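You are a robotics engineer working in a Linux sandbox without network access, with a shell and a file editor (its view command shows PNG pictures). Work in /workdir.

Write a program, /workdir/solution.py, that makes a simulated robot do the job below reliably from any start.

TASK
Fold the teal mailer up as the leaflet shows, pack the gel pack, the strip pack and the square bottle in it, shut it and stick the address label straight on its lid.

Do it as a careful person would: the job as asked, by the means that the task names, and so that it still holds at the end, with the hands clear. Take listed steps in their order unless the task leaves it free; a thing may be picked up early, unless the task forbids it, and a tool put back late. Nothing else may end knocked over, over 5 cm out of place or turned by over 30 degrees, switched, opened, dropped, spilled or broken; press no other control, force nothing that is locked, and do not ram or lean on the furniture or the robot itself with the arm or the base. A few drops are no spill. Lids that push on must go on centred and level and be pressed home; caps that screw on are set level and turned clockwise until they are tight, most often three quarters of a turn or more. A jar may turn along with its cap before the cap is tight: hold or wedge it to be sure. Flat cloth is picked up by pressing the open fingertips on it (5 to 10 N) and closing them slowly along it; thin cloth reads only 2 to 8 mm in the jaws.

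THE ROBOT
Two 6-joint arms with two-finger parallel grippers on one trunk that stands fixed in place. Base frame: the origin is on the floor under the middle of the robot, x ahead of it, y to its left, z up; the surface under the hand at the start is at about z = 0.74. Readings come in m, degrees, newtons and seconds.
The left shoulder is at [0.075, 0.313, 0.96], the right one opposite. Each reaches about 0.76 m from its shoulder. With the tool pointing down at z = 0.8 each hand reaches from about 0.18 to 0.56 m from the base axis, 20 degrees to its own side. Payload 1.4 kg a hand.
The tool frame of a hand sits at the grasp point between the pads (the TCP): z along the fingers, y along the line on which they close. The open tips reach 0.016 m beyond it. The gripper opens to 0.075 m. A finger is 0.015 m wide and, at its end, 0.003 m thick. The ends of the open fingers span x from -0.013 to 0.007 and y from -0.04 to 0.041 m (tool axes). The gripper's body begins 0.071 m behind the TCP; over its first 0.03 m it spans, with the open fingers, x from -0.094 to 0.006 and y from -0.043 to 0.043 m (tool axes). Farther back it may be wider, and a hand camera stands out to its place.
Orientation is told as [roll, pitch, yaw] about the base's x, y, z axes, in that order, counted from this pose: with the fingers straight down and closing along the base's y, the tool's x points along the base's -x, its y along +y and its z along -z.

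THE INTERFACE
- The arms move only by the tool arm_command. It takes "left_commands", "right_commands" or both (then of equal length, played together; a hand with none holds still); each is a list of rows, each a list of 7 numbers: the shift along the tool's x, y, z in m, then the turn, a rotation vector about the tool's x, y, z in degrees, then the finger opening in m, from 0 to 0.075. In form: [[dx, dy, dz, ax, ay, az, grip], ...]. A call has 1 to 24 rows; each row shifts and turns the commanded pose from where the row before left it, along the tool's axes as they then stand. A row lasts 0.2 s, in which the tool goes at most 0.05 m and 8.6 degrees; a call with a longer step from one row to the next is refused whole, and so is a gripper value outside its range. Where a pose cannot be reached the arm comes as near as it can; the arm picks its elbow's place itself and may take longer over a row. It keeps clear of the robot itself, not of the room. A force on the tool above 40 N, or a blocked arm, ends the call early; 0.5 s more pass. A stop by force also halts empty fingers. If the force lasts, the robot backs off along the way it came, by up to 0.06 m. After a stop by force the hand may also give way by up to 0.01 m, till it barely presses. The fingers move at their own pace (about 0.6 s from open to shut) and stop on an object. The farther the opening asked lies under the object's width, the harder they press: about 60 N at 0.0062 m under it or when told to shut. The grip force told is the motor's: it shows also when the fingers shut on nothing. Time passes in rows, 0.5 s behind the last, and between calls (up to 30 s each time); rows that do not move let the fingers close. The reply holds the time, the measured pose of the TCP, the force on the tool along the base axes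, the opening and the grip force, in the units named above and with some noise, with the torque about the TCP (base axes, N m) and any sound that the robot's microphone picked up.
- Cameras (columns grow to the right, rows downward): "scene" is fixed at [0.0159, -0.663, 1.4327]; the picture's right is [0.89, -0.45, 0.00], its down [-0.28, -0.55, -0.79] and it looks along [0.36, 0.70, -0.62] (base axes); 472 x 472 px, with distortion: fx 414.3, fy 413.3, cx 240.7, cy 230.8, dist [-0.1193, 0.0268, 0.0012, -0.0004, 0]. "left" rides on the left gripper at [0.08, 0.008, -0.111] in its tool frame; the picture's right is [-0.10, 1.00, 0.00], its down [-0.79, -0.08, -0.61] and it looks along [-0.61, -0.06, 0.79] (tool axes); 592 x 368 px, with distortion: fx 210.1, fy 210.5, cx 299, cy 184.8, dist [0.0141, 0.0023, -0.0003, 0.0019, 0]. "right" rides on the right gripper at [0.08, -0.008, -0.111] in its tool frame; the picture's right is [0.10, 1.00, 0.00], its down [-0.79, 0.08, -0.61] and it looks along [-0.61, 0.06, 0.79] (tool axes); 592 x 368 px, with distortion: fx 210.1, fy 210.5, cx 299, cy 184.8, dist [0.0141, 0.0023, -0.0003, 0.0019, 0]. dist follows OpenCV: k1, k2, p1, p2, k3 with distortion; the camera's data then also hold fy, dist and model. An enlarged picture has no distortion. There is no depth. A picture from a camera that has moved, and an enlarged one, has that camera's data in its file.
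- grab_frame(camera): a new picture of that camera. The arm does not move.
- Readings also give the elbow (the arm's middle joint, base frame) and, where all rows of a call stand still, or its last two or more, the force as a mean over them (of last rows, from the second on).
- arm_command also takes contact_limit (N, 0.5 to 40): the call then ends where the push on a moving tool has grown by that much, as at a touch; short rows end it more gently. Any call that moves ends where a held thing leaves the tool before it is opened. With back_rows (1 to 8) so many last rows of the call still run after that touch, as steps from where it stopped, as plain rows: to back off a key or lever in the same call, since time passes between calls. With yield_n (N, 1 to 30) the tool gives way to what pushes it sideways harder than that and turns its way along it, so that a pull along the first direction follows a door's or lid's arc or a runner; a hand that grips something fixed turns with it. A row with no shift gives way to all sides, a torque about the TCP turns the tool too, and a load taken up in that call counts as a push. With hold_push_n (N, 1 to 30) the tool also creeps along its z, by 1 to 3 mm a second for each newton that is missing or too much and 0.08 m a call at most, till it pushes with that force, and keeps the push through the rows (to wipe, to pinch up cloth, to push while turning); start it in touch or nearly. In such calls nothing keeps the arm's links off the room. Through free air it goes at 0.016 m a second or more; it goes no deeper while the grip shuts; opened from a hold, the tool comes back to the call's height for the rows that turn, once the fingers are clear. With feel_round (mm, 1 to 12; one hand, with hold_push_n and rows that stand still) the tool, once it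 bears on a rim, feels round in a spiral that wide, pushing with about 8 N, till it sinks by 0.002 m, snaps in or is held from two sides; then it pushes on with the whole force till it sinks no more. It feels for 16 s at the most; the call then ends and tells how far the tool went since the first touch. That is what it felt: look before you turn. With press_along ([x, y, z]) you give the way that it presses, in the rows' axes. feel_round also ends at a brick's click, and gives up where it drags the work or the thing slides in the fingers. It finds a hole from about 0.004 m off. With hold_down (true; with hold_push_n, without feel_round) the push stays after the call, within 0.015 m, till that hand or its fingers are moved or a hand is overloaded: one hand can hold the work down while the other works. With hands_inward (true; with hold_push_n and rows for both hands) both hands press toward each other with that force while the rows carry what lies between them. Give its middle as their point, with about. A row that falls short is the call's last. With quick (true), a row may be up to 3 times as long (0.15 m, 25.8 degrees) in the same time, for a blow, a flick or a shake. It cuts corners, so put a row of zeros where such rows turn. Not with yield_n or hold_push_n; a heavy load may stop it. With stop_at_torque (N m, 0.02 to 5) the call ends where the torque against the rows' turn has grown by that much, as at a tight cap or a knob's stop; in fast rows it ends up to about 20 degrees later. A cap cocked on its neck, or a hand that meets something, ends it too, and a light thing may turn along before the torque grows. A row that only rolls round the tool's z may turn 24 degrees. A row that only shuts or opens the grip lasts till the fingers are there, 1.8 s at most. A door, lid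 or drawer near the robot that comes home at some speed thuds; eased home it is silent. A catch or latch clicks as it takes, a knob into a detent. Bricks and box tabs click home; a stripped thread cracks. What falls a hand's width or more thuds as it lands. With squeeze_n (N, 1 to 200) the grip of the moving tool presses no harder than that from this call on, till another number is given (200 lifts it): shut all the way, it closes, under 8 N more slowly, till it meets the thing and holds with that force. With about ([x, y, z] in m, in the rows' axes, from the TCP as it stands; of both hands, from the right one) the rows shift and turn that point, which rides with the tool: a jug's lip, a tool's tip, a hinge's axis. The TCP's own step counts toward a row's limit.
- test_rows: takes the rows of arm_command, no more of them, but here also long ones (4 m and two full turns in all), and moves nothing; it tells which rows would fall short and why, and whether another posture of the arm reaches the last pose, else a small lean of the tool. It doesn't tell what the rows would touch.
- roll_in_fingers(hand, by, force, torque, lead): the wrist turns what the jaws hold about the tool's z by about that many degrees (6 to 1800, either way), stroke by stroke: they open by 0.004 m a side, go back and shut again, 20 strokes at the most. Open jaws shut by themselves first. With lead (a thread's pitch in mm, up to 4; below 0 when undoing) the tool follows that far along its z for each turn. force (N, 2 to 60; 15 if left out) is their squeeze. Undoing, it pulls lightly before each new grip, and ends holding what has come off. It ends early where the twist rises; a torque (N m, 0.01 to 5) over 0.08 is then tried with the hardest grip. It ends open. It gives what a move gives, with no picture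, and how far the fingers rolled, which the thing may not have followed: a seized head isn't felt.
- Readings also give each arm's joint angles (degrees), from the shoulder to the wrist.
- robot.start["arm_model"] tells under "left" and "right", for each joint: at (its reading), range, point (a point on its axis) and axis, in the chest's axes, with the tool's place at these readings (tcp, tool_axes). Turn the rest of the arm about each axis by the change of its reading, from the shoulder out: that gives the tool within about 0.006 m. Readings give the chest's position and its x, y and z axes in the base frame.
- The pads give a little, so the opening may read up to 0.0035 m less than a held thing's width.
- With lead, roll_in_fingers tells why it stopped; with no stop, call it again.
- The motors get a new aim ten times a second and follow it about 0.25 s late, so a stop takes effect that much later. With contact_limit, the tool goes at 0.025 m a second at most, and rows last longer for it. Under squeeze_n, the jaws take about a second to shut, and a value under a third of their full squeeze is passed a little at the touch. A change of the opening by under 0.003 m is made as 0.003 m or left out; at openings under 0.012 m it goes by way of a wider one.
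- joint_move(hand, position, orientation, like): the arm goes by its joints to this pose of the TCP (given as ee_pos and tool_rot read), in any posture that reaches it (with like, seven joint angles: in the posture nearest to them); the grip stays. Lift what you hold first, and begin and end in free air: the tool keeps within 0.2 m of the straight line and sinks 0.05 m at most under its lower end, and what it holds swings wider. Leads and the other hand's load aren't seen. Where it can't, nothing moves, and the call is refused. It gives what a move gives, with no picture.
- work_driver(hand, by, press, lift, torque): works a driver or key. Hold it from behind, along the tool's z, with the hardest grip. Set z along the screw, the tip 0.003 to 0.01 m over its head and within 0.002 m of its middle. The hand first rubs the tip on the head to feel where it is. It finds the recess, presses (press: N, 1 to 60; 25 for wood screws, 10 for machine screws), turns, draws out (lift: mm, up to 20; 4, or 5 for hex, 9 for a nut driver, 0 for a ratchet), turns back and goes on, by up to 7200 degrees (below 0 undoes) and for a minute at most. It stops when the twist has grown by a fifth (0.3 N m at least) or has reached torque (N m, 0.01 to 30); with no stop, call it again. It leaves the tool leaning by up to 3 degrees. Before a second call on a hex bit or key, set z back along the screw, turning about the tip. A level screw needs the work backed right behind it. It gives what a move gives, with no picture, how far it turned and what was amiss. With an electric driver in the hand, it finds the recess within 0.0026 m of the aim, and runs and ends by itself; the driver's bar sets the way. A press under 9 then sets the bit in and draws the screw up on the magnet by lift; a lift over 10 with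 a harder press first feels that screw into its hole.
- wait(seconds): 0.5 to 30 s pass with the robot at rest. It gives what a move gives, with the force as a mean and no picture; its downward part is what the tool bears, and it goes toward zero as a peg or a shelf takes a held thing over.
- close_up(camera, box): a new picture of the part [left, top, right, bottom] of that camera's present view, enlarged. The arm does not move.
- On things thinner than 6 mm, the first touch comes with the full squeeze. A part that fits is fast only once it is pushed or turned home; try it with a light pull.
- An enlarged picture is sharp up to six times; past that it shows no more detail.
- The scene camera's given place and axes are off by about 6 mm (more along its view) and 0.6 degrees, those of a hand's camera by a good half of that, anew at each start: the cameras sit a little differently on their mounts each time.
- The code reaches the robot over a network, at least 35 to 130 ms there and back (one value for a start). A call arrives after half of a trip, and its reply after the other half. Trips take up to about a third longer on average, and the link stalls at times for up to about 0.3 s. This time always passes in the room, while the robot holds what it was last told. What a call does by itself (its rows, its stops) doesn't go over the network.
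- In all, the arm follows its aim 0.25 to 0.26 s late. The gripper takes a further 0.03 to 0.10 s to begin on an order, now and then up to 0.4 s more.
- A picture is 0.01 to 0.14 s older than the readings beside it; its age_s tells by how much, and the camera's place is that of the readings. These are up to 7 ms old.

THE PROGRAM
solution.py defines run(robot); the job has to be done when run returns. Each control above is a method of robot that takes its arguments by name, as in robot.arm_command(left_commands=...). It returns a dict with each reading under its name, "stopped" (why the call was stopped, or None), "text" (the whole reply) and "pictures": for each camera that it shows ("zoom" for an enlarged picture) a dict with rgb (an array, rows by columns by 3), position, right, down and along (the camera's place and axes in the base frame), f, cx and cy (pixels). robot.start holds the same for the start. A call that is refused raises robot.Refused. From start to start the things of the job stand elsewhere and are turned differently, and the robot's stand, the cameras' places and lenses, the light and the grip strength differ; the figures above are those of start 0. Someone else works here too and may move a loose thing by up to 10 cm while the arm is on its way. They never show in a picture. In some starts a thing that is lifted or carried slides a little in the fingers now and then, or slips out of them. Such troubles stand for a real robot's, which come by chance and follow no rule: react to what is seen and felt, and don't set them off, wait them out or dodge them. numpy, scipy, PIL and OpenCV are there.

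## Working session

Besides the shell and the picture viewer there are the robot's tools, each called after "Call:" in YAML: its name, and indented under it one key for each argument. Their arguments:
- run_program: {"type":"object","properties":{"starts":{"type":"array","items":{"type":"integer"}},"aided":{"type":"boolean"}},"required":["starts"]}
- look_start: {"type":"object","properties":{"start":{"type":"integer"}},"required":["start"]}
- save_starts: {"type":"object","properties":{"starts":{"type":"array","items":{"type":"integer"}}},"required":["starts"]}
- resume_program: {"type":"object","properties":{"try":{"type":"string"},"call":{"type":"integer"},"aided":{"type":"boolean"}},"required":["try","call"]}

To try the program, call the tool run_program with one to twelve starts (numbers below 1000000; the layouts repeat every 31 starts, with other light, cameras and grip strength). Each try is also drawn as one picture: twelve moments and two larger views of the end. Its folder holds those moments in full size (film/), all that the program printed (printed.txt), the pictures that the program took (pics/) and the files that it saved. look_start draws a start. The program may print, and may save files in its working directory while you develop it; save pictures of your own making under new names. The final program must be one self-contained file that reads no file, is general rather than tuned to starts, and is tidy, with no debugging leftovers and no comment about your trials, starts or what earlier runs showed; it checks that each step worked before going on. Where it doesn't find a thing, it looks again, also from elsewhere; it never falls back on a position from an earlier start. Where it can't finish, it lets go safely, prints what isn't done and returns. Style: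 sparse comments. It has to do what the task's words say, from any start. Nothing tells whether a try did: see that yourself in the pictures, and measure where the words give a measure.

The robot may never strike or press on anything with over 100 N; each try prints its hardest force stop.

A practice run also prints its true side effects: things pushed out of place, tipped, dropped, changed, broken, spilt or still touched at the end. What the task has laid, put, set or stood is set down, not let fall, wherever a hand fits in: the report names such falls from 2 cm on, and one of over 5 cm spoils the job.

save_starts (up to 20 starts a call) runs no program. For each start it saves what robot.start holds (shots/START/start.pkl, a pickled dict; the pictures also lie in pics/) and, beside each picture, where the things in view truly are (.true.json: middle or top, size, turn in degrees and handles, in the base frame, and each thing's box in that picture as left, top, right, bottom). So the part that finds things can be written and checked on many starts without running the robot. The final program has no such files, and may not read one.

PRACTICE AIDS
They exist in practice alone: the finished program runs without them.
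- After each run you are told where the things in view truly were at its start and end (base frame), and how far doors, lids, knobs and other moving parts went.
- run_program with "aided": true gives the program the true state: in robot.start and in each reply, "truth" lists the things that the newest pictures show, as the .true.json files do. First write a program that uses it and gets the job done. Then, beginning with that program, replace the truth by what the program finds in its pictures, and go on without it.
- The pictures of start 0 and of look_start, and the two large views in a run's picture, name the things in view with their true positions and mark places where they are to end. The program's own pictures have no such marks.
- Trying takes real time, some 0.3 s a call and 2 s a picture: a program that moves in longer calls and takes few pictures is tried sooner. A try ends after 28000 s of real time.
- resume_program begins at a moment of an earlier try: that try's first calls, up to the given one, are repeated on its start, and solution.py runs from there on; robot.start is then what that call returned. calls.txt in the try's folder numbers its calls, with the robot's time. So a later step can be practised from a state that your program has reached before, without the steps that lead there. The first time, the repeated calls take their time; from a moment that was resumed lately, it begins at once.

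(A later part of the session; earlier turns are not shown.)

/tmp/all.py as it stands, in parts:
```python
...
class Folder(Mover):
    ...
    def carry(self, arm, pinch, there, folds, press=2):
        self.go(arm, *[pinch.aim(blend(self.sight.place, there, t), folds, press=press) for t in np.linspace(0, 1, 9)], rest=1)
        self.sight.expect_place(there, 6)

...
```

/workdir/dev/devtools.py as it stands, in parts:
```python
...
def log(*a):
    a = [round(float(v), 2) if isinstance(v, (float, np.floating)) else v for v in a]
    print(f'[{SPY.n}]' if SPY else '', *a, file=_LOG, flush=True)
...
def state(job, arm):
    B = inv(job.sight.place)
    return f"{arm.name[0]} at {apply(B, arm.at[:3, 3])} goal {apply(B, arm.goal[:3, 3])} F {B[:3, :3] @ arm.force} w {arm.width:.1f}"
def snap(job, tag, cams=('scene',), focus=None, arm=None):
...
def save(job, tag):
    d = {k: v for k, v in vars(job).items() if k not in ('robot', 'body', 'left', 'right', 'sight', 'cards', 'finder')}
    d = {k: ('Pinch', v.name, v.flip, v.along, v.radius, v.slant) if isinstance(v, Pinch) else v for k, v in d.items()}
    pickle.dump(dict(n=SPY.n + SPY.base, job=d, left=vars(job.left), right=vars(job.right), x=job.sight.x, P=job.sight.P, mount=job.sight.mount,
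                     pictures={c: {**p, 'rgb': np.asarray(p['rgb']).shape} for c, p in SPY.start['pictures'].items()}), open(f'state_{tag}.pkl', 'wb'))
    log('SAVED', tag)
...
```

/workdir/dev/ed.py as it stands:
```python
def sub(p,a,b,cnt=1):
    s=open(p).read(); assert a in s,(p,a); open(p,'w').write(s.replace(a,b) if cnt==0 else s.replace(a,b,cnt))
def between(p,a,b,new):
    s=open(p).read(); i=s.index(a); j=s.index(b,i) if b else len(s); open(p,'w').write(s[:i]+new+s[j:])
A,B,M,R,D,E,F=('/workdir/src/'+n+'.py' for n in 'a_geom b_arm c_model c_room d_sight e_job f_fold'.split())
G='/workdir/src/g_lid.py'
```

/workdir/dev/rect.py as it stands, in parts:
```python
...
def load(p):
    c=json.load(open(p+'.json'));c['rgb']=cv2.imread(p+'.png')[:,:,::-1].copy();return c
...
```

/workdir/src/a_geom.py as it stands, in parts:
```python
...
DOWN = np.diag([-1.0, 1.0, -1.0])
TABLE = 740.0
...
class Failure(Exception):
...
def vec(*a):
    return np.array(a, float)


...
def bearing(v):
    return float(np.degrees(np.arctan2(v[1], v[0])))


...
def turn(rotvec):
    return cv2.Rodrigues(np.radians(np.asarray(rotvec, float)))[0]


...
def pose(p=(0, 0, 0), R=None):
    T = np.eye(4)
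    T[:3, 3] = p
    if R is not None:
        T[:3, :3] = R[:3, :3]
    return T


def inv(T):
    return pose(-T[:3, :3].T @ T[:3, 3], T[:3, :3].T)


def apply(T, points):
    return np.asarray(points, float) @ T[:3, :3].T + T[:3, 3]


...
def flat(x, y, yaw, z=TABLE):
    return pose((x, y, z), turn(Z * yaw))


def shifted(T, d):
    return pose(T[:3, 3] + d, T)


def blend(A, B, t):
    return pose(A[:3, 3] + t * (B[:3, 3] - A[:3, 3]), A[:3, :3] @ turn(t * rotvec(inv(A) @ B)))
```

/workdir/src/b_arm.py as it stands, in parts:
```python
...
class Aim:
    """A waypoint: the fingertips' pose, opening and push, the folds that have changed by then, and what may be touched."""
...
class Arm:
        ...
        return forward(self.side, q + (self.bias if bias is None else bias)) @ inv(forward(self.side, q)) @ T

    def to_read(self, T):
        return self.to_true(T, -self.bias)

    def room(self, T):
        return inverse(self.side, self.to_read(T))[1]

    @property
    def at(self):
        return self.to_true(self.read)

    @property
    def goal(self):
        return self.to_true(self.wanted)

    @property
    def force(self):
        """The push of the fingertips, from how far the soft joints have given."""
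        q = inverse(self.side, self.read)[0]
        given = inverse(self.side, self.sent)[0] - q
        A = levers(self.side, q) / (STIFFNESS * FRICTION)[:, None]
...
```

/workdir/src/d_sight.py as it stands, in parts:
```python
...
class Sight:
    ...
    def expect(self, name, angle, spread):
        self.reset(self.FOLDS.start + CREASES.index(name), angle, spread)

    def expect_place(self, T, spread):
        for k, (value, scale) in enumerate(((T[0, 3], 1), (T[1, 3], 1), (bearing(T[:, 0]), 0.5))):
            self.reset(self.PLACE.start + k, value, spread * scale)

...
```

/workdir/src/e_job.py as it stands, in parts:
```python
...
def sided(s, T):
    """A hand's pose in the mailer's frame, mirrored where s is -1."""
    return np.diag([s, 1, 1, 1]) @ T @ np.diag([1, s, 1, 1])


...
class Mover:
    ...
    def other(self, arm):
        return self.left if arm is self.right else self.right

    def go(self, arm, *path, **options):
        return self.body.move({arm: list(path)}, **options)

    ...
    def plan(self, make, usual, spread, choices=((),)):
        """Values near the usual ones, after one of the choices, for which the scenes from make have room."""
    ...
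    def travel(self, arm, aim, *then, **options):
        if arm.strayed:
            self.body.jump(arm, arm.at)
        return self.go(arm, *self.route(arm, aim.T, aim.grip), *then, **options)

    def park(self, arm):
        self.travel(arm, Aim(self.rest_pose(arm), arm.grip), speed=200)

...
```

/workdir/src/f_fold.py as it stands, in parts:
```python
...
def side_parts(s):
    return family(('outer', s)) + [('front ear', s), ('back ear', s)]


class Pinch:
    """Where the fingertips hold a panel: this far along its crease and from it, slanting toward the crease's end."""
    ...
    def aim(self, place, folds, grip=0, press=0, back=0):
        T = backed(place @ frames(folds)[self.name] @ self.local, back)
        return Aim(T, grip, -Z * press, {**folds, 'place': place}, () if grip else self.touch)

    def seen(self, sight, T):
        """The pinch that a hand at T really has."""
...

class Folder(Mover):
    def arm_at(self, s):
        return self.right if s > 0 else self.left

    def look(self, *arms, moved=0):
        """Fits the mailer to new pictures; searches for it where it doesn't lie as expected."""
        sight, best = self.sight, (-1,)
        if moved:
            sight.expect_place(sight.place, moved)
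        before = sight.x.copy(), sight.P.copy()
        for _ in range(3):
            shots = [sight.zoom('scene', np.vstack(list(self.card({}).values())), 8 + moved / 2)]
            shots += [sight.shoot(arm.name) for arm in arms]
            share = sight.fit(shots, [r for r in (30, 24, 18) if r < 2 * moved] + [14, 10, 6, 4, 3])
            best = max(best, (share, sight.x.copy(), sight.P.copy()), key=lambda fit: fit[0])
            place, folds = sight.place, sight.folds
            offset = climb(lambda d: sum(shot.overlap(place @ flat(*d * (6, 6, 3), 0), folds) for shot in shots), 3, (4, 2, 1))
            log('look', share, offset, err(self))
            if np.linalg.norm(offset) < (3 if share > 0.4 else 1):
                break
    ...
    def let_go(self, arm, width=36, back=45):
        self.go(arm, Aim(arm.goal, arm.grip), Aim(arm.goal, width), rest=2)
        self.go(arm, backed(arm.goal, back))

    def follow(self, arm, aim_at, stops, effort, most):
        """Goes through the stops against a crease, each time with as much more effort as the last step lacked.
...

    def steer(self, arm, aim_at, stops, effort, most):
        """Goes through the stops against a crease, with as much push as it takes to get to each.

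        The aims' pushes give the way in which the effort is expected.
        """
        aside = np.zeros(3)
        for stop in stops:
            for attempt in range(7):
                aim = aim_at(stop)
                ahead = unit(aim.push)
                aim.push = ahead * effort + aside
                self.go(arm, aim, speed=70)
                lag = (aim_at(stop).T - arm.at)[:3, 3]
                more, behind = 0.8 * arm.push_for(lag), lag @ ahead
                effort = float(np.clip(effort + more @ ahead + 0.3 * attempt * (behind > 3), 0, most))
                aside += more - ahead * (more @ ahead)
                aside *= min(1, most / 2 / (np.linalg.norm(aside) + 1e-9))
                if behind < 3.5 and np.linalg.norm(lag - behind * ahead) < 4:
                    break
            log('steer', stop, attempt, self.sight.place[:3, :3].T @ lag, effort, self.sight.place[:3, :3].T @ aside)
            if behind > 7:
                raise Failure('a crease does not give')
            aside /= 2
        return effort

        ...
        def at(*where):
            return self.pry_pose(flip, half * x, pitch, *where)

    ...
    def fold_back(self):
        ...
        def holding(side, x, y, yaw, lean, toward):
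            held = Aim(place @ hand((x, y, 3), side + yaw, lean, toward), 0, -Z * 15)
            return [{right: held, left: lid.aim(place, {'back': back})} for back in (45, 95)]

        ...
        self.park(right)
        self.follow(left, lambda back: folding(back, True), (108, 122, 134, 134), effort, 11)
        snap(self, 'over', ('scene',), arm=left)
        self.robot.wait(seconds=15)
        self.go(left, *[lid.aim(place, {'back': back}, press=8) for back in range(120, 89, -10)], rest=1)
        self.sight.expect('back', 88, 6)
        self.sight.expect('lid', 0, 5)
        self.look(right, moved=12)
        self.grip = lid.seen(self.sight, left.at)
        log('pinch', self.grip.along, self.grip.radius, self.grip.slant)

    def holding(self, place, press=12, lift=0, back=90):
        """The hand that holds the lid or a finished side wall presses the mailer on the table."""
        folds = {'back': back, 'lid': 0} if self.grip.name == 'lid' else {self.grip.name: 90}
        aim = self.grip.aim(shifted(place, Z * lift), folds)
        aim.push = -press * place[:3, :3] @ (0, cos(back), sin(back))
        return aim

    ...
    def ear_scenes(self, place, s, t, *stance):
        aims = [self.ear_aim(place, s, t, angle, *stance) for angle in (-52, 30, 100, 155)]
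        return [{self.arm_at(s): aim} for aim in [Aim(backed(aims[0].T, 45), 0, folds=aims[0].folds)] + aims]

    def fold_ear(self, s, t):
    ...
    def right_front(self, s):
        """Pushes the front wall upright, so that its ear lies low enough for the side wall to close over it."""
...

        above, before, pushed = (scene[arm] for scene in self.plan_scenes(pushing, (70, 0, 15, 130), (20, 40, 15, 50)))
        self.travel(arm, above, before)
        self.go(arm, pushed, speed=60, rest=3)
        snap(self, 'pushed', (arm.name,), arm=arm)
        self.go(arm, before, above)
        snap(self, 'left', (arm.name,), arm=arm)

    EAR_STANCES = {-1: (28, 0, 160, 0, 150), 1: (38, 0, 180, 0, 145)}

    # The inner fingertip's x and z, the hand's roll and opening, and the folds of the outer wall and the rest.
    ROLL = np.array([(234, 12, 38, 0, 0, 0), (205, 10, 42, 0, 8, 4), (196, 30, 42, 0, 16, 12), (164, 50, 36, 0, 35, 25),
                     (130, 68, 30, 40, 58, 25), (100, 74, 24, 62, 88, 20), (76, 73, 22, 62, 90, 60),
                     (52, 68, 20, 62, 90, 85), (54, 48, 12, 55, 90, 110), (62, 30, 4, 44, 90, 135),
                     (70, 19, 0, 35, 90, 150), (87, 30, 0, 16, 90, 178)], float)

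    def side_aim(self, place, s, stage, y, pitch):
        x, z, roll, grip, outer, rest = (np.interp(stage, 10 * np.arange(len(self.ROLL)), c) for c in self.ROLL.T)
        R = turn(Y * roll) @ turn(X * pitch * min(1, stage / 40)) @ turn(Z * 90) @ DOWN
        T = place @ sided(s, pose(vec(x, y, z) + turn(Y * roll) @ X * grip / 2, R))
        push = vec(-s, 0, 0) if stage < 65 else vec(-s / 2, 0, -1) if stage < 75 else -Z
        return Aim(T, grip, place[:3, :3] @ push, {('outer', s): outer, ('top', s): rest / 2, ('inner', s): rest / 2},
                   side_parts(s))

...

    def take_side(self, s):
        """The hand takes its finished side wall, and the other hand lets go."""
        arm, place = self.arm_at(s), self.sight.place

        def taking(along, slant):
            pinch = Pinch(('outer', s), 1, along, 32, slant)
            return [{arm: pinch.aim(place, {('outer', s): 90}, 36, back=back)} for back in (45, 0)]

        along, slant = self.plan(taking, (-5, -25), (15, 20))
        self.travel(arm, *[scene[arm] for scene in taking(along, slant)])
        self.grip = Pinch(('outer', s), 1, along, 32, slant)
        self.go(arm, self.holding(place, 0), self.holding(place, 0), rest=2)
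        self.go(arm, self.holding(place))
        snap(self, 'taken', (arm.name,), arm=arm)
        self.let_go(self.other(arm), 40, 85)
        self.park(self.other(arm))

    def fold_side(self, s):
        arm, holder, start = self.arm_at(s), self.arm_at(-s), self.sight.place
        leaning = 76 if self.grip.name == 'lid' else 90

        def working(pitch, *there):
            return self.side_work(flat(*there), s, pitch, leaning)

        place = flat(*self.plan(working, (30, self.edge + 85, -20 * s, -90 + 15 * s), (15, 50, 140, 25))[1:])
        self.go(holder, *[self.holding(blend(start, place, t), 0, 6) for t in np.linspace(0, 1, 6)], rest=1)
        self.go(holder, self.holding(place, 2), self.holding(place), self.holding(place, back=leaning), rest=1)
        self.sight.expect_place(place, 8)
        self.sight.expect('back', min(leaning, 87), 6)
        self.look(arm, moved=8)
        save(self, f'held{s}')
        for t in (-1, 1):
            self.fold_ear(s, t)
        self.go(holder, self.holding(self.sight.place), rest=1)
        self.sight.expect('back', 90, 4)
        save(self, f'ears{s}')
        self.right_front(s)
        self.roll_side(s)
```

View /workdir/pics/m.png

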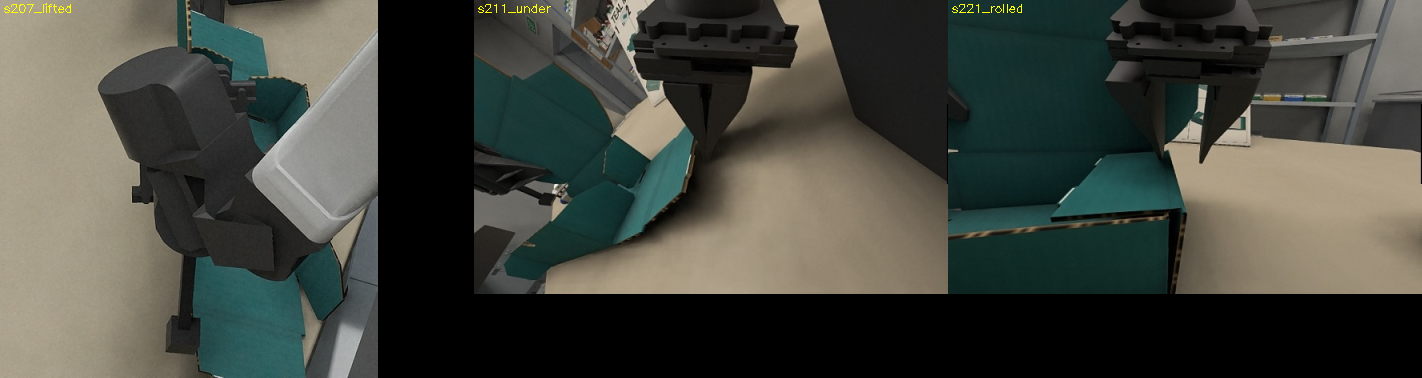

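```bash
cd /workdir; cat src/g_lid.py src/j_label.py; for e in 39 42 47; do echo "#### e$e"; cat exp/e$e.py; done
```

```text
# ---------------------------------------------------------------- the lid

class Comb:
    """A hand that comes over a crease: one fingertip folds the panel toward the other, which stays behind the lid."""

    def __init__(self, name, flip, along, slant):
        self.name, self.flip, self.along, self.slant = name, flip, along, slant

    def aim(self, frame, angle, radius, tilt, width, back=0, **folds):
        _, at, out, _ = PANELS[self.name]
        side = abs(np.cross(out, Z))
        inward, closing = Z * cos(angle) - out * sin(angle), Z * cos(tilt) + out * sin(tilt)
        z = (Z * sin(tilt) - out * cos(tilt)) * cos(self.slant) - side * sin(self.slant)
        tip = at + side * self.along + radius * (out * cos(angle) + Z * sin(angle)) - HALF * inward
        tip = tip - closing * (width / 2 + 3 * (inward @ closing > 0))
        T = frame @ pose(tip, np.c_[np.cross(self.flip * closing, z), self.flip * closing, z])
        return Aim(backed(T, back), width, frame[:3, :3] @ inward, {**folds, self.name: max(0, angle)},
                   family('lid') if angle > -10 else ())


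class Closer(Folder):
    # The fold, the fingertip's distance from the crease, the hand's tilt and its opening.
    WING = np.array([(-25, 35, 15, 14), (5, 33, 15, 14), (45, 31, 12, 30), (90, 30, 5, 50), (125, 30, 0, 44),
                     (155, 31, 0, 27), (176, 31, 0, 7)], float)
    FLAP = np.array([(-22, 45, 15, 24), (5, 44, 15, 24), (45, 42, 15, 44), (85, 38, 25, 58), (113, 35, 35, 50)], float)
    AJAR, CORNER = 18, 38

    def lid_frame(self, angle):
        return self.sight.place @ frames({'back': self.sight.folds['back'], 'lid': angle})['lid']

    def hold_lid(self, arm, frame, inset, widths):
        """Checks the pinch on the lid and presses the mailer down with it; from now on the hand tells where the lid is."""
        if not widths[0] < arm.width < widths[1]:
            raise Failure('the fingers have missed the lid')
        frame = frame @ pose(Z * (apply(inv(frame), arm.at[:3, 3])[2] - HALF - inset))
        self.anchor = arm.name, inv(arm.at) @ frame
        self.go(arm, Aim(arm.at, 0, -Z * 12), rest=1)

    def held_lid(self):
        """Renews the mailer's place and the lid's fold from the hand that holds the lid."""
        name, offset = self.anchor
        T = getattr(self, name).at
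        normal, (x, _, z) = (T @ offset)[:3, 2], inv(offset)[:3, 3]
        angle, yaw = np.degrees(np.arcsin(-normal[2])), bearing(normal) + 90
        on_lid = T[:3, 3] - normal * (z - HALF)
        across = 54 - (on_lid[2] - TABLE - 58 - HALF) * np.tan(np.radians(angle))
        self.sight.expect_place(flat(*(on_lid - turn(Z * yaw) @ (x, across, 0))[:2], yaw), 4)
        self.sight.expect('back', 90, 1)
        self.sight.expect('lid', angle, 3)
        return self.lid_frame(angle)

    def comb_aim(self, comb, table, stage, frame, **more):
        return comb.aim(frame, *(np.interp(stage, 10 * np.arange(len(table)), column) for column in table.T), **more)

    def take_lid(self, arm):
        s, place = arm.side, self.sight.place

        def taking(flip, along, slant):
            pinch = Pinch('lid', flip, -s * along, 86, -s * slant)
            return [{arm: pinch.aim(place, {'back': self.sight.folds['back'], 'lid': 0}, 40, back=back)} for back in (75, 0)]

        before, there = (scene[arm] for scene in self.plan_scenes(taking, (55, 35), (20, 25), SIGNS[1]))
        self.travel(arm, before, there)
        self.go(arm, Aim(there.T, 0), rest=3)
        self.hold_lid(arm, self.lid_frame(0), 0, (1, 4.5))

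    def fold_wing(self, s):
        """Folds a wing flat on the lid and keeps both pinched."""
        arm, upright = self.arm_at(s), self.held_lid()

        def combing(*stance):
            comb = Comb(('wing', s), *stance)
            aims = [self.comb_aim(comb, self.WING, stage, upright, back=back) for stage, back in ((0, 40), (0, 0), (30, 0), (60, 0))]
            if s < 0:
                aims.append(self.comb_aim(comb, self.WING, 60, self.lid_frame(self.AJAR), lid=self.AJAR, flap=116))
                aims[-1].touch = ['lid', comb.name]
            return [{arm: aim} for aim in aims]

        def aim_at(stage):
            return self.comb_aim(comb, self.WING, stage, self.held_lid())

        stance = self.plan(combing, (162, 35), (12, 20), SIGNS[1])
        comb = Comb(('wing', s), *stance)
        self.travel(arm, combing(*stance)[0][arm], aim_at(0).T)
        effort = 3
        for stages in ((12, 16), (20, 25, 30), (40, 50)):
            effort = self.steer(arm, aim_at, stages, effort, 7)
            snap(self, f'wing{stages[-1]}', (arm.name,), arm=arm)
        self.go(arm, Aim(arm.goal, 0), Aim(aim_at(60).T, 0), rest=3)
        snap(self, 'squeezed', (arm.name,), arm=arm)
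        self.sight.expect(('wing', s), 172, 3)
        self.hold_lid(arm, self.held_lid(), 2, (3.5, 11))
        self.held_lid()
        log(err(self))

    def leave_wing(self, s):
        arm = self.arm_at(s)
        self.go(arm, Aim(arm.at, 0), Aim(arm.at, 24), rest=2)
        ahead = self.way((0, -1, 0))
        self.go(arm, Aim(shifted(backed(arm.goal, 15), ahead * 12), 50), Aim(shifted(backed(arm.goal, 50), ahead * 20), 70),
                Aim(shifted(backed(arm.goal, 95), ahead * 20), 70), speed=80)
        self.sight.expect(('wing', s), 101, 5)
        snap(self, 'wing', (arm.name,), arm=arm)

    def corner_aim(self, comb, lid):
        """The corner of lid and flap, held between the fingertips and pushed toward the table."""
        aim = comb.aim(self.lid_frame(lid), *self.FLAP[-1, :3], self.CORNER, lid=lid)
        aim.push = self.way((0, sin(max(0, lid - 30)), -cos(max(0, lid - 30))))
        return aim

    def fold_flap(self):
        arm, holder = self.right, self.left
        grasp = inv(self.held_lid()) @ holder.at
        self.go(holder, *[Aim(self.lid_frame(a) @ grasp, 0, -Z * 12) for a in (self.AJAR / 2, self.AJAR)], speed=60, rest=1)
        ajar = self.held_lid()
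        snap(self, 'ajar', ('right',), arm=self.left)

        def aim_at(stage):
            return self.comb_aim(comb, self.FLAP, stage, self.held_lid())

        def combing(*stance):
            comb = Comb('flap', *stance)
            aims = [self.comb_aim(comb, self.FLAP, k, ajar, back=back) for k, back in ((0, 20), (0, 0), (40, 0))]
            return [{arm: aim} for aim in aims] + [{arm: self.corner_aim(comb, 68), holder: Aim(self.rest_pose(holder), 0)}]

        stance = self.plan(combing, (20, 15), (25, 25), SIGNS[1])
        comb = Comb('flap', *stance)
        self.travel(arm, combing(*stance)[0][arm], aim_at(0).T)
        effort = 6
        for stages in ((12, 16), (20, 25), (30, 35), (40,)):
            effort = self.steer(arm, aim_at, stages, effort, 11)
            snap(self, f'flap{stages[-1]}', (arm.name,), arm=arm)
            log(err(self))
        self.sight.expect('flap', 112, 4)
        corner = self.corner_aim(comb, self.sight.folds['lid'])
        self.go(arm, Aim(corner.T, corner.grip, arm.push), speed=20, rest=2)
        self.go(arm, Aim(corner.T, corner.grip, corner.push * 6))
        snap(self, 'corner', (arm.name,), arm=arm)
        return comb

    def shut(self, comb):
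        arm, place = self.right, self.sight.place
        effort = 6
        for lid in (28, 36, 44, 52, 58, 64, 69):
            effort = self.follow(arm, lambda lid: self.corner_aim(comb, lid), (lid,), effort, 9)
            snap(self, f'lid{lid}', ('left',), arm=arm)
        save(self, 'tucked')
        start = self.corner_aim(comb, 69)
        for lid, lean, width, push in ((69, 17, 58, 4), (72, 34, 75, 4), (81, 34, 75, 5), (90, 34, 75, 6), (90, 34, 75, 10)):
            R = turn(self.way(-X) * lean) @ start.T[:3, :3]
            tip = apply(self.lid_frame(lid), (comb.along, 183, -1))
            self.go(arm, Aim(pose(tip + R[:, 1] * comb.flip * width / 2, R), width, -Z * push), speed=50, rest=1)
            snap(self, f'down{lid}', ('left',), arm=arm)
        self.robot.wait(seconds=10)
        self.go(arm, shifted(arm.goal, Z * 60), rest=3)
        snap(self, 'free', ('scene', 'left'), arm=arm)


# ---------------------------------------------------------------- the label

LID_TOP = 58.5


class Corner:
    """A pinch on a corner of the label's free edge. The label's y runs from that edge to the top of the text."""

    def __init__(self, side, flip, slant, bend):
        self.side, self.flip, self.slant, self.bend = side, flip, slant, bend

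    def aim(self, label, grip=0, back=0, bend=None, shift=(0, 0)):
        R = turn(X * -(self.bend if bend is None else bend))
        y, z = R @ Z * self.flip, R @ vec(-sin(self.slant), cos(self.slant), 0)
        tip = vec(33 * self.side, shift[0] - 15, shift[1]) - R @ Y * 16
        return Aim(backed(label @ pose(tip, np.c_[np.cross(y, z), y, z]), back), grip, touch=(LABEL, 'lid'))

    def reaching(self, label, back):
        """The open fingers level with the label's free edge."""
        aim = self.aim(label, 28, shift=(0, -16 * sin(self.bend)))
        aim.T = shifted(aim.T, label[:3, :3] @ vec(sin(self.slant), -cos(self.slant), 0) * back)
        return aim

    def peeling(self, label):
        return [self.aim(label, bend=max(bend, self.bend), shift=shift)
                for bend, shift in ((45, (0, 3)), (55, (10, 22)), (55, (25, 50)), (50, (30, 85)))]

    def sloping(self, label, height):
        """The label held straight, its far edge this high over where it is to lie."""
        return self.aim(shifted(label, Z * height) @ about(Y * 46, X * -self.bend), bend=0)


class Labeller(Packer):
    def stick_label(self):
        arm, helper, label = self.right, self.left, self.label
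        lid = self.sight.place @ pose(Z * LID_TOP)

        def labelling(*stance):
            corner = Corner(*stance)
            return [{arm: aim} for aim in (corner.reaching(label, 45), corner.reaching(label, 0), corner.peeling(label)[-1],
                                           corner.sloping(lid, 15), corner.aim(lid, 12), corner.aim(lid, 12, 45))]

        corner = Corner(*self.plan(labelling, (20, 30), (50, 14), [(s, f) for s in (1, -1) for f in (1, -1)]))

        def helping(yaw, lean, toward, height):
            T = hand(apply(lid, (-15 * corner.side, 15, 0)), yaw, lean, toward)
            return [{helper: Aim(backed(T, height), 0), arm: corner.sloping(lid, 15)},
                    {helper: Aim(T, 0, -Z * 6, touch=('lid',)), arm: corner.aim(lid, 12, 20)}]

        watching, pressing = (scene[helper] for scene in self.plan_scenes(helping, (-45, 20, -45, 90), (60, 20, 60, 20)))
        self.travel(helper, watching)
        self.travel(arm, corner.reaching(label, 45), rest=2)
        self.pic('before', label, ('right',))
        self.go(arm, corner.reaching(label, 0), speed=60, rest=2)
        self.go(arm, corner.aim(label, shift=(0, -3)), rest=3)
        for aim in corner.peeling(label):
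            self.go(arm, aim, speed=30)
            self.pic('peel', label, ('left',))
        self.travel(arm, corner.sloping(lid, 50), corner.sloping(lid, 15), speed=100, rest=2)
        self.pic('hover', lid, ('scene', 'left', 'right'))
        save(self, 'hover')
        self.go(arm, corner.sloping(lid, 0), speed=25, rest=2)
        self.pic('touch', lid, ('left',))
        self.go(arm, corner.aim(lid, shift=(0, 1)), speed=25, rest=2)
        self.pic('laid', lid, ('left',))
        self.go(helper, backed(pressing.T, 12), rest=1)
        self.go(helper, pressing.T, pressing, speed=30)
        self.go(arm, corner.aim(lid, 12, shift=(0, 6)), rest=3)
        self.pic('open', lid, ('left',))
        self.go(arm, corner.aim(lid, 12, 45, shift=(0, 6)), speed=40)
        self.pic('out', lid, ('left',))
        self.park(arm)
        self.go(helper, backed(pressing.T, 15), speed=60)
        for y in (1, 0, -1):
            for x in (-1, 0, 1)[::1 if y else -1]:
                T = pose(apply(lid, (31 * x, 31 * y, 0)), pressing.T)
                self.go(helper, shifted(T, Z * 12), T, Aim(T, 0, -Z * 6), Aim(T, 0, -Z * 6), T, shifted(T, Z * 12), speed=60)
        self.go(helper, watching, rest=2)
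        self.pic('done', lid, ('left', 'scene'))


class Job(Labeller):
    pass
#### e39
def experiment(job):
    job.left.strayed = True
    job.right.restart(job.right.read); job.right.strayed = True
    job.park(job.left)
    start, place = job.sight.place, flat(job.edge + 50, 0, -90)
    job.go(job.right, *[job.holding(blend(start, place, t), 0, 4) for t in np.linspace(0, 1, 4)], job.holding(place, 3), rest=1)
    job.sight.expect_place(place, 6)
    job.let_go(job.right, 36, 50)
    job.park(job.right)
    job.look(job.left, job.right, moved=8)
    save(job, 'tray')
    job.take_lid(job.left)
    job.fold_wing(1)
    job.let_go(job.left, 40, 75)
    held = job.fold_wing(-1)
    save(job, 'wings')
    job.leave_wing(1)
    comb, effort = job.fold_flap(held)
    job.leave_wing(-1)
    job.shut(comb, effort)
#### e42
def experiment(job):
    job.take_lid(job.left)
    job.fold_wing(1)
    job.let_go(job.left, 40, 75)
    job.fold_wing(-1)
    job.leave_wing(1)
    save(job, 'wings')
    comb = job.fold_flap()
    job.leave_wing(-1)
    job.shut(comb)
#### e47
def experiment(job):
    job.label = L = flat(503, -371, -95, 815)
    job.things['feeder'] = solid(L @ pose((0, 37, -38)), (120, 118, 75), 12)
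    job.sight.expect('lid', 90, 1); job.sight.expect('flap', 90, 1); job.sight.expect('back', 90, 1)
    for s in (1, -1): job.sight.expect(('wing', s), 90, 1)
    def pic(tag, T, cams, r=75):
        for cam in cams:
            shot = job.sight.zoom(cam, apply(T, block((-r, r), (-r, r), (70, -10))))
            im = shot.rgb[..., ::-1].astype('u1')
            cv2.imwrite(f's{SPY.n:03d}_{tag}.jpg', im if cam == 'scene' else im[::-1, ::-1])
        t = SPY.truth.get('address label', {}); a = job.right
        log(tag, [t.get(k) for k in ('centre', 'yaw', 'tilt', 'foot_top_z')], apply(inv(T), a.at[:3, 3]), a.width, T[:3, :3].T @ a.force, truth_line()[:40])
    Job.pic = staticmethod(pic)
    job.look(job.left, job.right, moved=10)
    log('seen', job.sight.place[:3, 3], bearing(job.sight.place[:, 0]), {k: round(v) for k, v in job.sight.folds.items()})
    job.sight.expect_place(flat(393.5, -9, -93.7), 1)
    log('box', job.sight.place[:3, 3], bearing(job.sight.place[:, 0]))
    job.stick_label()
```

```bash
cd /workdir; cat > /tmp/p.py <<'E'
exec(open('/workdir/dev/ed.py').read())
sub(F,"class Folder(Mover):\n","""class Folder(Mover):
    EAR_STANCES = {-1: (28, 0, 160, 0, 150), 1: (38, 0, 180, 0, 145)}
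    # The inner fingertip's x and z, the hand's roll and opening, and the folds of the outer wall and the rest.
    ROLL = np.array([(234, 12, 38, 0, 0, 0), (205, 10, 42, 0, 8, 4), (196, 30, 42, 0, 16, 12), (164, 50, 36, 0, 35, 25),
                     (130, 70, 32, 42, 58, 25), (98, 81, 29, 68, 88, 20), (73, 78, 26, 66, 90, 60),
                     (52, 68, 20, 62, 90, 85), (54, 48, 12, 55, 90, 110), (62, 30, 4, 44, 90, 135),
                     (70, 19, 0, 35, 90, 150), (87, 38, 0, 16, 90, 178)], float)
    ROLL_AGAIN = np.vstack([ROLL[:4], [(130, 78, 38, 75, 50, 115), (100, 76, 38, 75, 50, 115), (70, 74, 36, 72, 65, 115),
                                       (50, 70, 26, 66, 85, 115)], ROLL[8:]])
    grip, misfit = None, np.eye(4)

""")
sub(F,"""        aim = self.grip.aim(shifted(place, Z * lift), folds)
""","""        aim = self.grip.aim(shifted(place @ self.misfit, Z * lift), folds)
""")
between(F,"    EAR_STANCES = {-1: (28, 0, 160, 0, 150), 1: (38, 0, 180, 0, 145)}\n\n    # The inner","    def take_side(",'''    def side_aim(self, place, s, stage, y, pitch, table=ROLL):
        x, z, roll, grip, outer, rest = (np.interp(stage, 10 * np.arange(len(table)), column) for column in table.T)
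        R = turn(Y * roll) @ turn(X * pitch * min(1, stage / 40)) @ turn(Z * 90) @ DOWN
        T = place @ sided(s, pose(vec(x, y, z) + turn(Y * roll) @ X * grip / 2, R))
        push = vec(-s, 0, 0) if stage < 65 else vec(-s / 2, 0, -1) if stage < 75 else -Z
        return Aim(T, grip, place[:3, :3] @ push, {('outer', s): outer, ('top', s): rest / 2, ('inner', s): rest / 2},
                   side_parts(s))

    def side_scenes(self, place, s, *stance):
        return [{self.arm_at(s): self.side_aim(place, s, stage, *stance)} for stage in (0, 40, 70, 110)]

    def roll_side(self, s):
        arm, holder, place, table = self.arm_at(s), self.arm_at(-s), self.sight.place, self.ROLL

        def rolling(*stance):
            return self.side_scenes(place, s, *stance)

        def aim_at(stage):
            return self.side_aim(self.sight.place, s, stage, *stance, table)

        stance = self.plan(rolling, (0, 30), (12, 15))
        self.travel(arm, Aim(shifted(aim_at(0).T, Z * 30), 0), aim_at(0).T)
        self.go(holder, self.holding(place, 0, 55 if self.grip.name == 'lid' else 35), rest=1)
        self.go(arm, aim_at(10).T, speed=80)
        self.go(holder, self.holding(place, 0), self.holding(place))
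        snap(self, 'under', (arm.name,), arm=arm)
        effort = self.follow(arm, aim_at, (20, 30, 40), 1.5, 8)
        for _ in range(4):
            effort = self.steer(arm, aim_at, (50, 60, 70), effort, 10, sure=False)
            if arm.lag < 9:
                self.follow(arm, aim_at, (80, 90, 100), min(effort, 4), 4)
            snap(self, 'rolled', (arm.name,), arm=arm)
            if arm.lag < 12 and self.latch_side(arm, s, aim_at(100).T, aim_at(110).T, stance[1]):
                return
            table, effort = self.ROLL_AGAIN, 2
            self.go(arm, Aim(arm.at, 50), Aim(shifted(arm.at, Z * (TABLE + 95 - arm.at[2, 3])), 50), squeeze_n=200)
            self.go(arm, Aim(shifted(aim_at(40).T, Z * 45), 75), Aim(aim_at(40).T, 75))
        raise Failure('a side wall does not click home')

    def latch_side(self, arm, s, low, high, pitch):
        """Squeezes the double wall, rising so that its tabs ride over the floor, and works them into their slots."""
        clicks = self.body.clicks
        for _ in range(3):
            self.go(arm, Aim(low, 35))
            self.go(arm, Aim(high, 14), speed=14)
            self.go(arm, Aim(high, 0), rest=3)
            snap(self, 'shut', (arm.name,), arm=arm)
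            if arm.width < 10.5:
                break
        else:
            return False
        self.go(arm, Aim(arm.at, 0), rest=3, squeeze_n=3.5)
        for push in (7, 12, 16):
            if arm.at[2, 3] > TABLE + 12:
                self.go(arm, Aim(arm.at, 0, -Z * push), rest=2)
        snap(self, 'slid', (arm.name,), arm=arm)
        self.go(arm, Aim(arm.at, 0), Aim(arm.at, 36), rest=2, squeeze_n=200)
        x = abs(apply(inv(self.sight.place), arm.at[:3, 3])[0]) - 2
        top = self.sight.place @ sided(s, pose((x, 0, 62), turn(X * pitch) @ turn(Z * 90) @ DOWN))
        self.go(arm, Aim(shifted(top, Z * 16), 36), Aim(shifted(top, Z * 16), 0), rest=2)
        self.go(arm, shifted(top, Z * 5), top, speed=25)
        for push in (3, 7, 11, 15):
            if self.body.clicks < clicks + 2 and arm.at[2, 3] > TABLE + 50:
                self.go(arm, Aim(top, 0, -Z * push), rest=2)
                log('press', push, self.body.clicks - clicks, state(self, arm))
        self.go(arm, top, shifted(top, Z * 20))
        snap(self, 'pressed', (arm.name,), arm=arm)
        return self.body.clicks > clicks

''')
sub(F,"""        self.grip = Pinch(('outer', s), 1, along, 32, slant)
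""","""        self.grip, self.misfit = Pinch(('outer', s), 1, along, 32, slant), np.eye(4)
""")
between(F,"    def fold_side(self, s):",None,'''    def carry(self, holder, place, back=90):
        """The holding hand takes the mailer to a place; the other looks where it has got to."""
        start = self.sight.place
        change = inv(start) @ place
        if np.linalg.norm(change[:2, 3]) > 8 or abs(bearing(change[:, 0])) > 3:
            self.go(holder, *[self.holding(blend(start, place, t), 0, 6) for t in np.linspace(0, 1, 6)], rest=1)
            self.go(holder, self.holding(place, 2), self.holding(place))
            self.sight.expect_place(place, 8)
        held = self.sight.place @ self.misfit
        self.go(holder, self.holding(self.sight.place, back=back), rest=1)
        self.sight.expect('back', min(back, 87), 5)
        self.look(self.other(holder), moved=7)
        self.misfit = inv(self.sight.place) @ held

    def fold_side(self, s):
        arm, holder = self.arm_at(s), self.arm_at(-s)
        leaning = 76 if self.grip.name == 'lid' else 90

        def tucking(*there):
            return [{**scene, holder: self.holding(flat(*there), back=leaning)} for t in (-1, 1)
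                    for scene in self.ear_scenes(flat(*there), s, t, *self.EAR_STANCES[t])[1::3]]

        def rolling(pitch, *there):
            return [{**scene, holder: self.holding(flat(*there))} for scene in self.side_scenes(flat(*there), s, 0, pitch)[::3]]

        there = self.plan(tucking, (max(self.edge + 85, 360), -10 * s, -90 + 15 * s), (50, 140, 25))
        self.carry(holder, flat(*there), leaning)
        for t in (-1, 1):
            self.fold_ear(s, t)
        self.go(holder, self.holding(self.sight.place), rest=1)
        self.sight.expect('back', 90, 4)
        self.right_front(s)
        save(self, f'ears{s}')
        there = self.plan(rolling, (30, *there), (15, 60, 160, 25))[1:]
        if np.linalg.norm(there[:2] - self.sight.place[:2, 3]) > 25:
            self.park(arm)
        self.carry(holder, flat(*there))
        self.roll_side(s)
        for name in side_parts(s):
            self.sight.expect(name, {'top': 82, 'inner': 98}.get(name[0], 90), 1)
        self.sight.expect('front', 88, 2)

    def fold_sides(self):
        self.fold_side(1)
        self.take_side(1)
        save(self, 'right')
        self.fold_side(-1)
        self.sight.expect('front', 90, 1)
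        self.park(self.left)
        self.carry(self.right, flat(max(self.edge + 50, 390), 0, -90))
        self.let_go(self.right, 36, 50)
        self.park(self.right)
        self.look(self.left, self.right, moved=6)
''')
sub(F,"def steer(self, arm, aim_at, stops, effort, most):","def steer(self, arm, aim_at, stops, effort, most, sure=True):")
sub(F,"""            if behind > 7:
                raise""","""            if behind > 7 and sure:
                raise""")
sub(B,"""    @property
    def force(self):""","""    @property
    def lag(self):
        return np.linalg.norm((self.wanted - self.read)[:3, 3])

    @property
    def force(self):""")
sub(F,"""        self.grip = lid.seen(self.sight, left.at)
""","""        self.grip = lid.seen(self.sight, left.at)
""")
E
python3 /tmp/p.py; grep -n "EAR_STANCES = \|ROLL = " src/f_fold.py; ls pics | head -30; python3 - <<'E'
import json
d=json.load(open('/workdir/shots/0/pics/000_scene.true.json'))
print(type(d))
for t in (d if isinstance(d,list) else d.get('things',d)):
    if 'mailer ' not in t['name'] or 'inside' in t['name'] or 'label' in t['name']: print({k:v for k,v in t.items() if k!='box'})
E
```

```text
43:    EAR_STANCES = {-1: (28, 0, 160, 0, 150), 1: (38, 0, 180, 0, 145)}
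45:    ROLL = np.array([(234, 12, 38, 0, 0, 0), (205, 10, 42, 0, 8, 4), (196, 30, 42, 0, 16, 12), (164, 50, 36, 0, 35, 25),
m.png
r.png
<class 'dict'>
{'name': 'teal mailer', 'centre': [0.364, 0.006, 0.741], 'size': [0.196, 0.108, 0.003], 'yaw': -101.0, 'tilt': 0, 'foot_top_z': [0.74, 0.743]}
{'name': 'gel pack', 'centre': [0.546, 0.207, 0.748], 'size': [0.09, 0.048, 0.017], 'yaw': 161.0, 'tilt': 0, 'foot_top_z': [0.74, 0.757]}
{'name': 'teal mailer inside', 'top': [0.367, 0.005, 0.743], 'size': [0.152, 0.081], 'yaw': -101.0}
{'name': 'strip pack', 'centre': [0.404, 0.346, 0.748], 'size': [0.085, 0.036, 0.017], 'yaw': -76.0, 'tilt': 0, 'foot_top_z': [0.74, 0.757]}
{'name': 'square bottle', 'centre': [0.312, 0.286, 0.755], 'size': [0.085, 0.03, 0.03], 'yaw': 113.0, 'tilt': 0, 'foot_top_z': [0.74, 0.77]}
{'name': 'address label', 'centre': [0.407, -0.37, 0.815], 'size': [0.092, 0.092, 0.0], 'yaw': -76.0, 'tilt': 0, 'foot_top_z': [0.814, 0.816]}
```

```bash
cd /workdir && ls && ls src dev exp | head -150 && wc -l src/*.py dev/*.py
```

```text
dev
exp
pics
runs
s000_before.jpg
s000_done.jpg
s000_hover.jpg
s000_laid.jpg
s000_open.jpg
s000_out.jpg
s000_peel.jpg
s000_touch.jpg
shots
solution.py
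src
start0
dev:
build.py
calib.pkl
calib.py
calib2.py
devtools.py
dry.py
dryall.sh
ed.py
geom.py
layouts.pkl
lib.py
logs.sh
mont.py
old_f_fold.py
old_sweep.py
rect.py
show.sh
summ.py
sysid.py
sysid2.py
sysid3.py
t.py
tips.py
top.py
trunk.py

exp:
e1.py
e10.py
e11.py
e12.py
e13.py
e14.py
e15.py
e16.py
e17.py
e18.py
e19.py
e2.py
e20.py
e21.py
e22.py
e23.py
e24.py
e25.py
e26.py
e27.py
e28.py
e29.py
e3.py
e30.py
e31.py
e32.py
e33.py
e34.py
e35.py
e36.py
e37.py
e38.py
e39.py
e4.py
e40.py
e41.py
e42.py
e43.py
e44.py
e45.py
e46.py
e47.py
e48.py
e49.py
e5.py
e50.py
e51.py
e6.py
e7.py
e8.py
e9.py

src:
a_geom.py
b_arm.py
c_model.py
c_room.py
d_sight.py
d_things.py
e_job.py
f_fold.py
g_lid.py
h_pack.py
j_label.py
    92 src/a_geom.py
   211 src/b_arm.py
    75 src/c_model.py
   122 src/c_room.py
   294 src/d_sight.py
   123 src/d_things.py
   215 src/e_job.py
   526 src/f_fold.py
   158 src/g_lid.py
   163 src/h_pack.py
    85 src/j_label.py
     9 dev/build.py
    68 dev/calib.py
    36 dev/calib2.py
   130 dev/devtools.py
    53 dev/dry.py
     6 dev/ed.py
    20 dev/geom.py
    23 dev/lib.py
    13 dev/mont.py
   127 dev/old_f_fold.py
   155 dev/old_sweep.py
    16 dev/rect.py
    13 dev/summ.py
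    20 dev/sysid.py
    16 dev/sysid2.py
    24 dev/sysid3.py
    27 dev/t.py
    24 dev/tips.py
    11 dev/top.py
    21 dev/trunk.py
  2876 total
```

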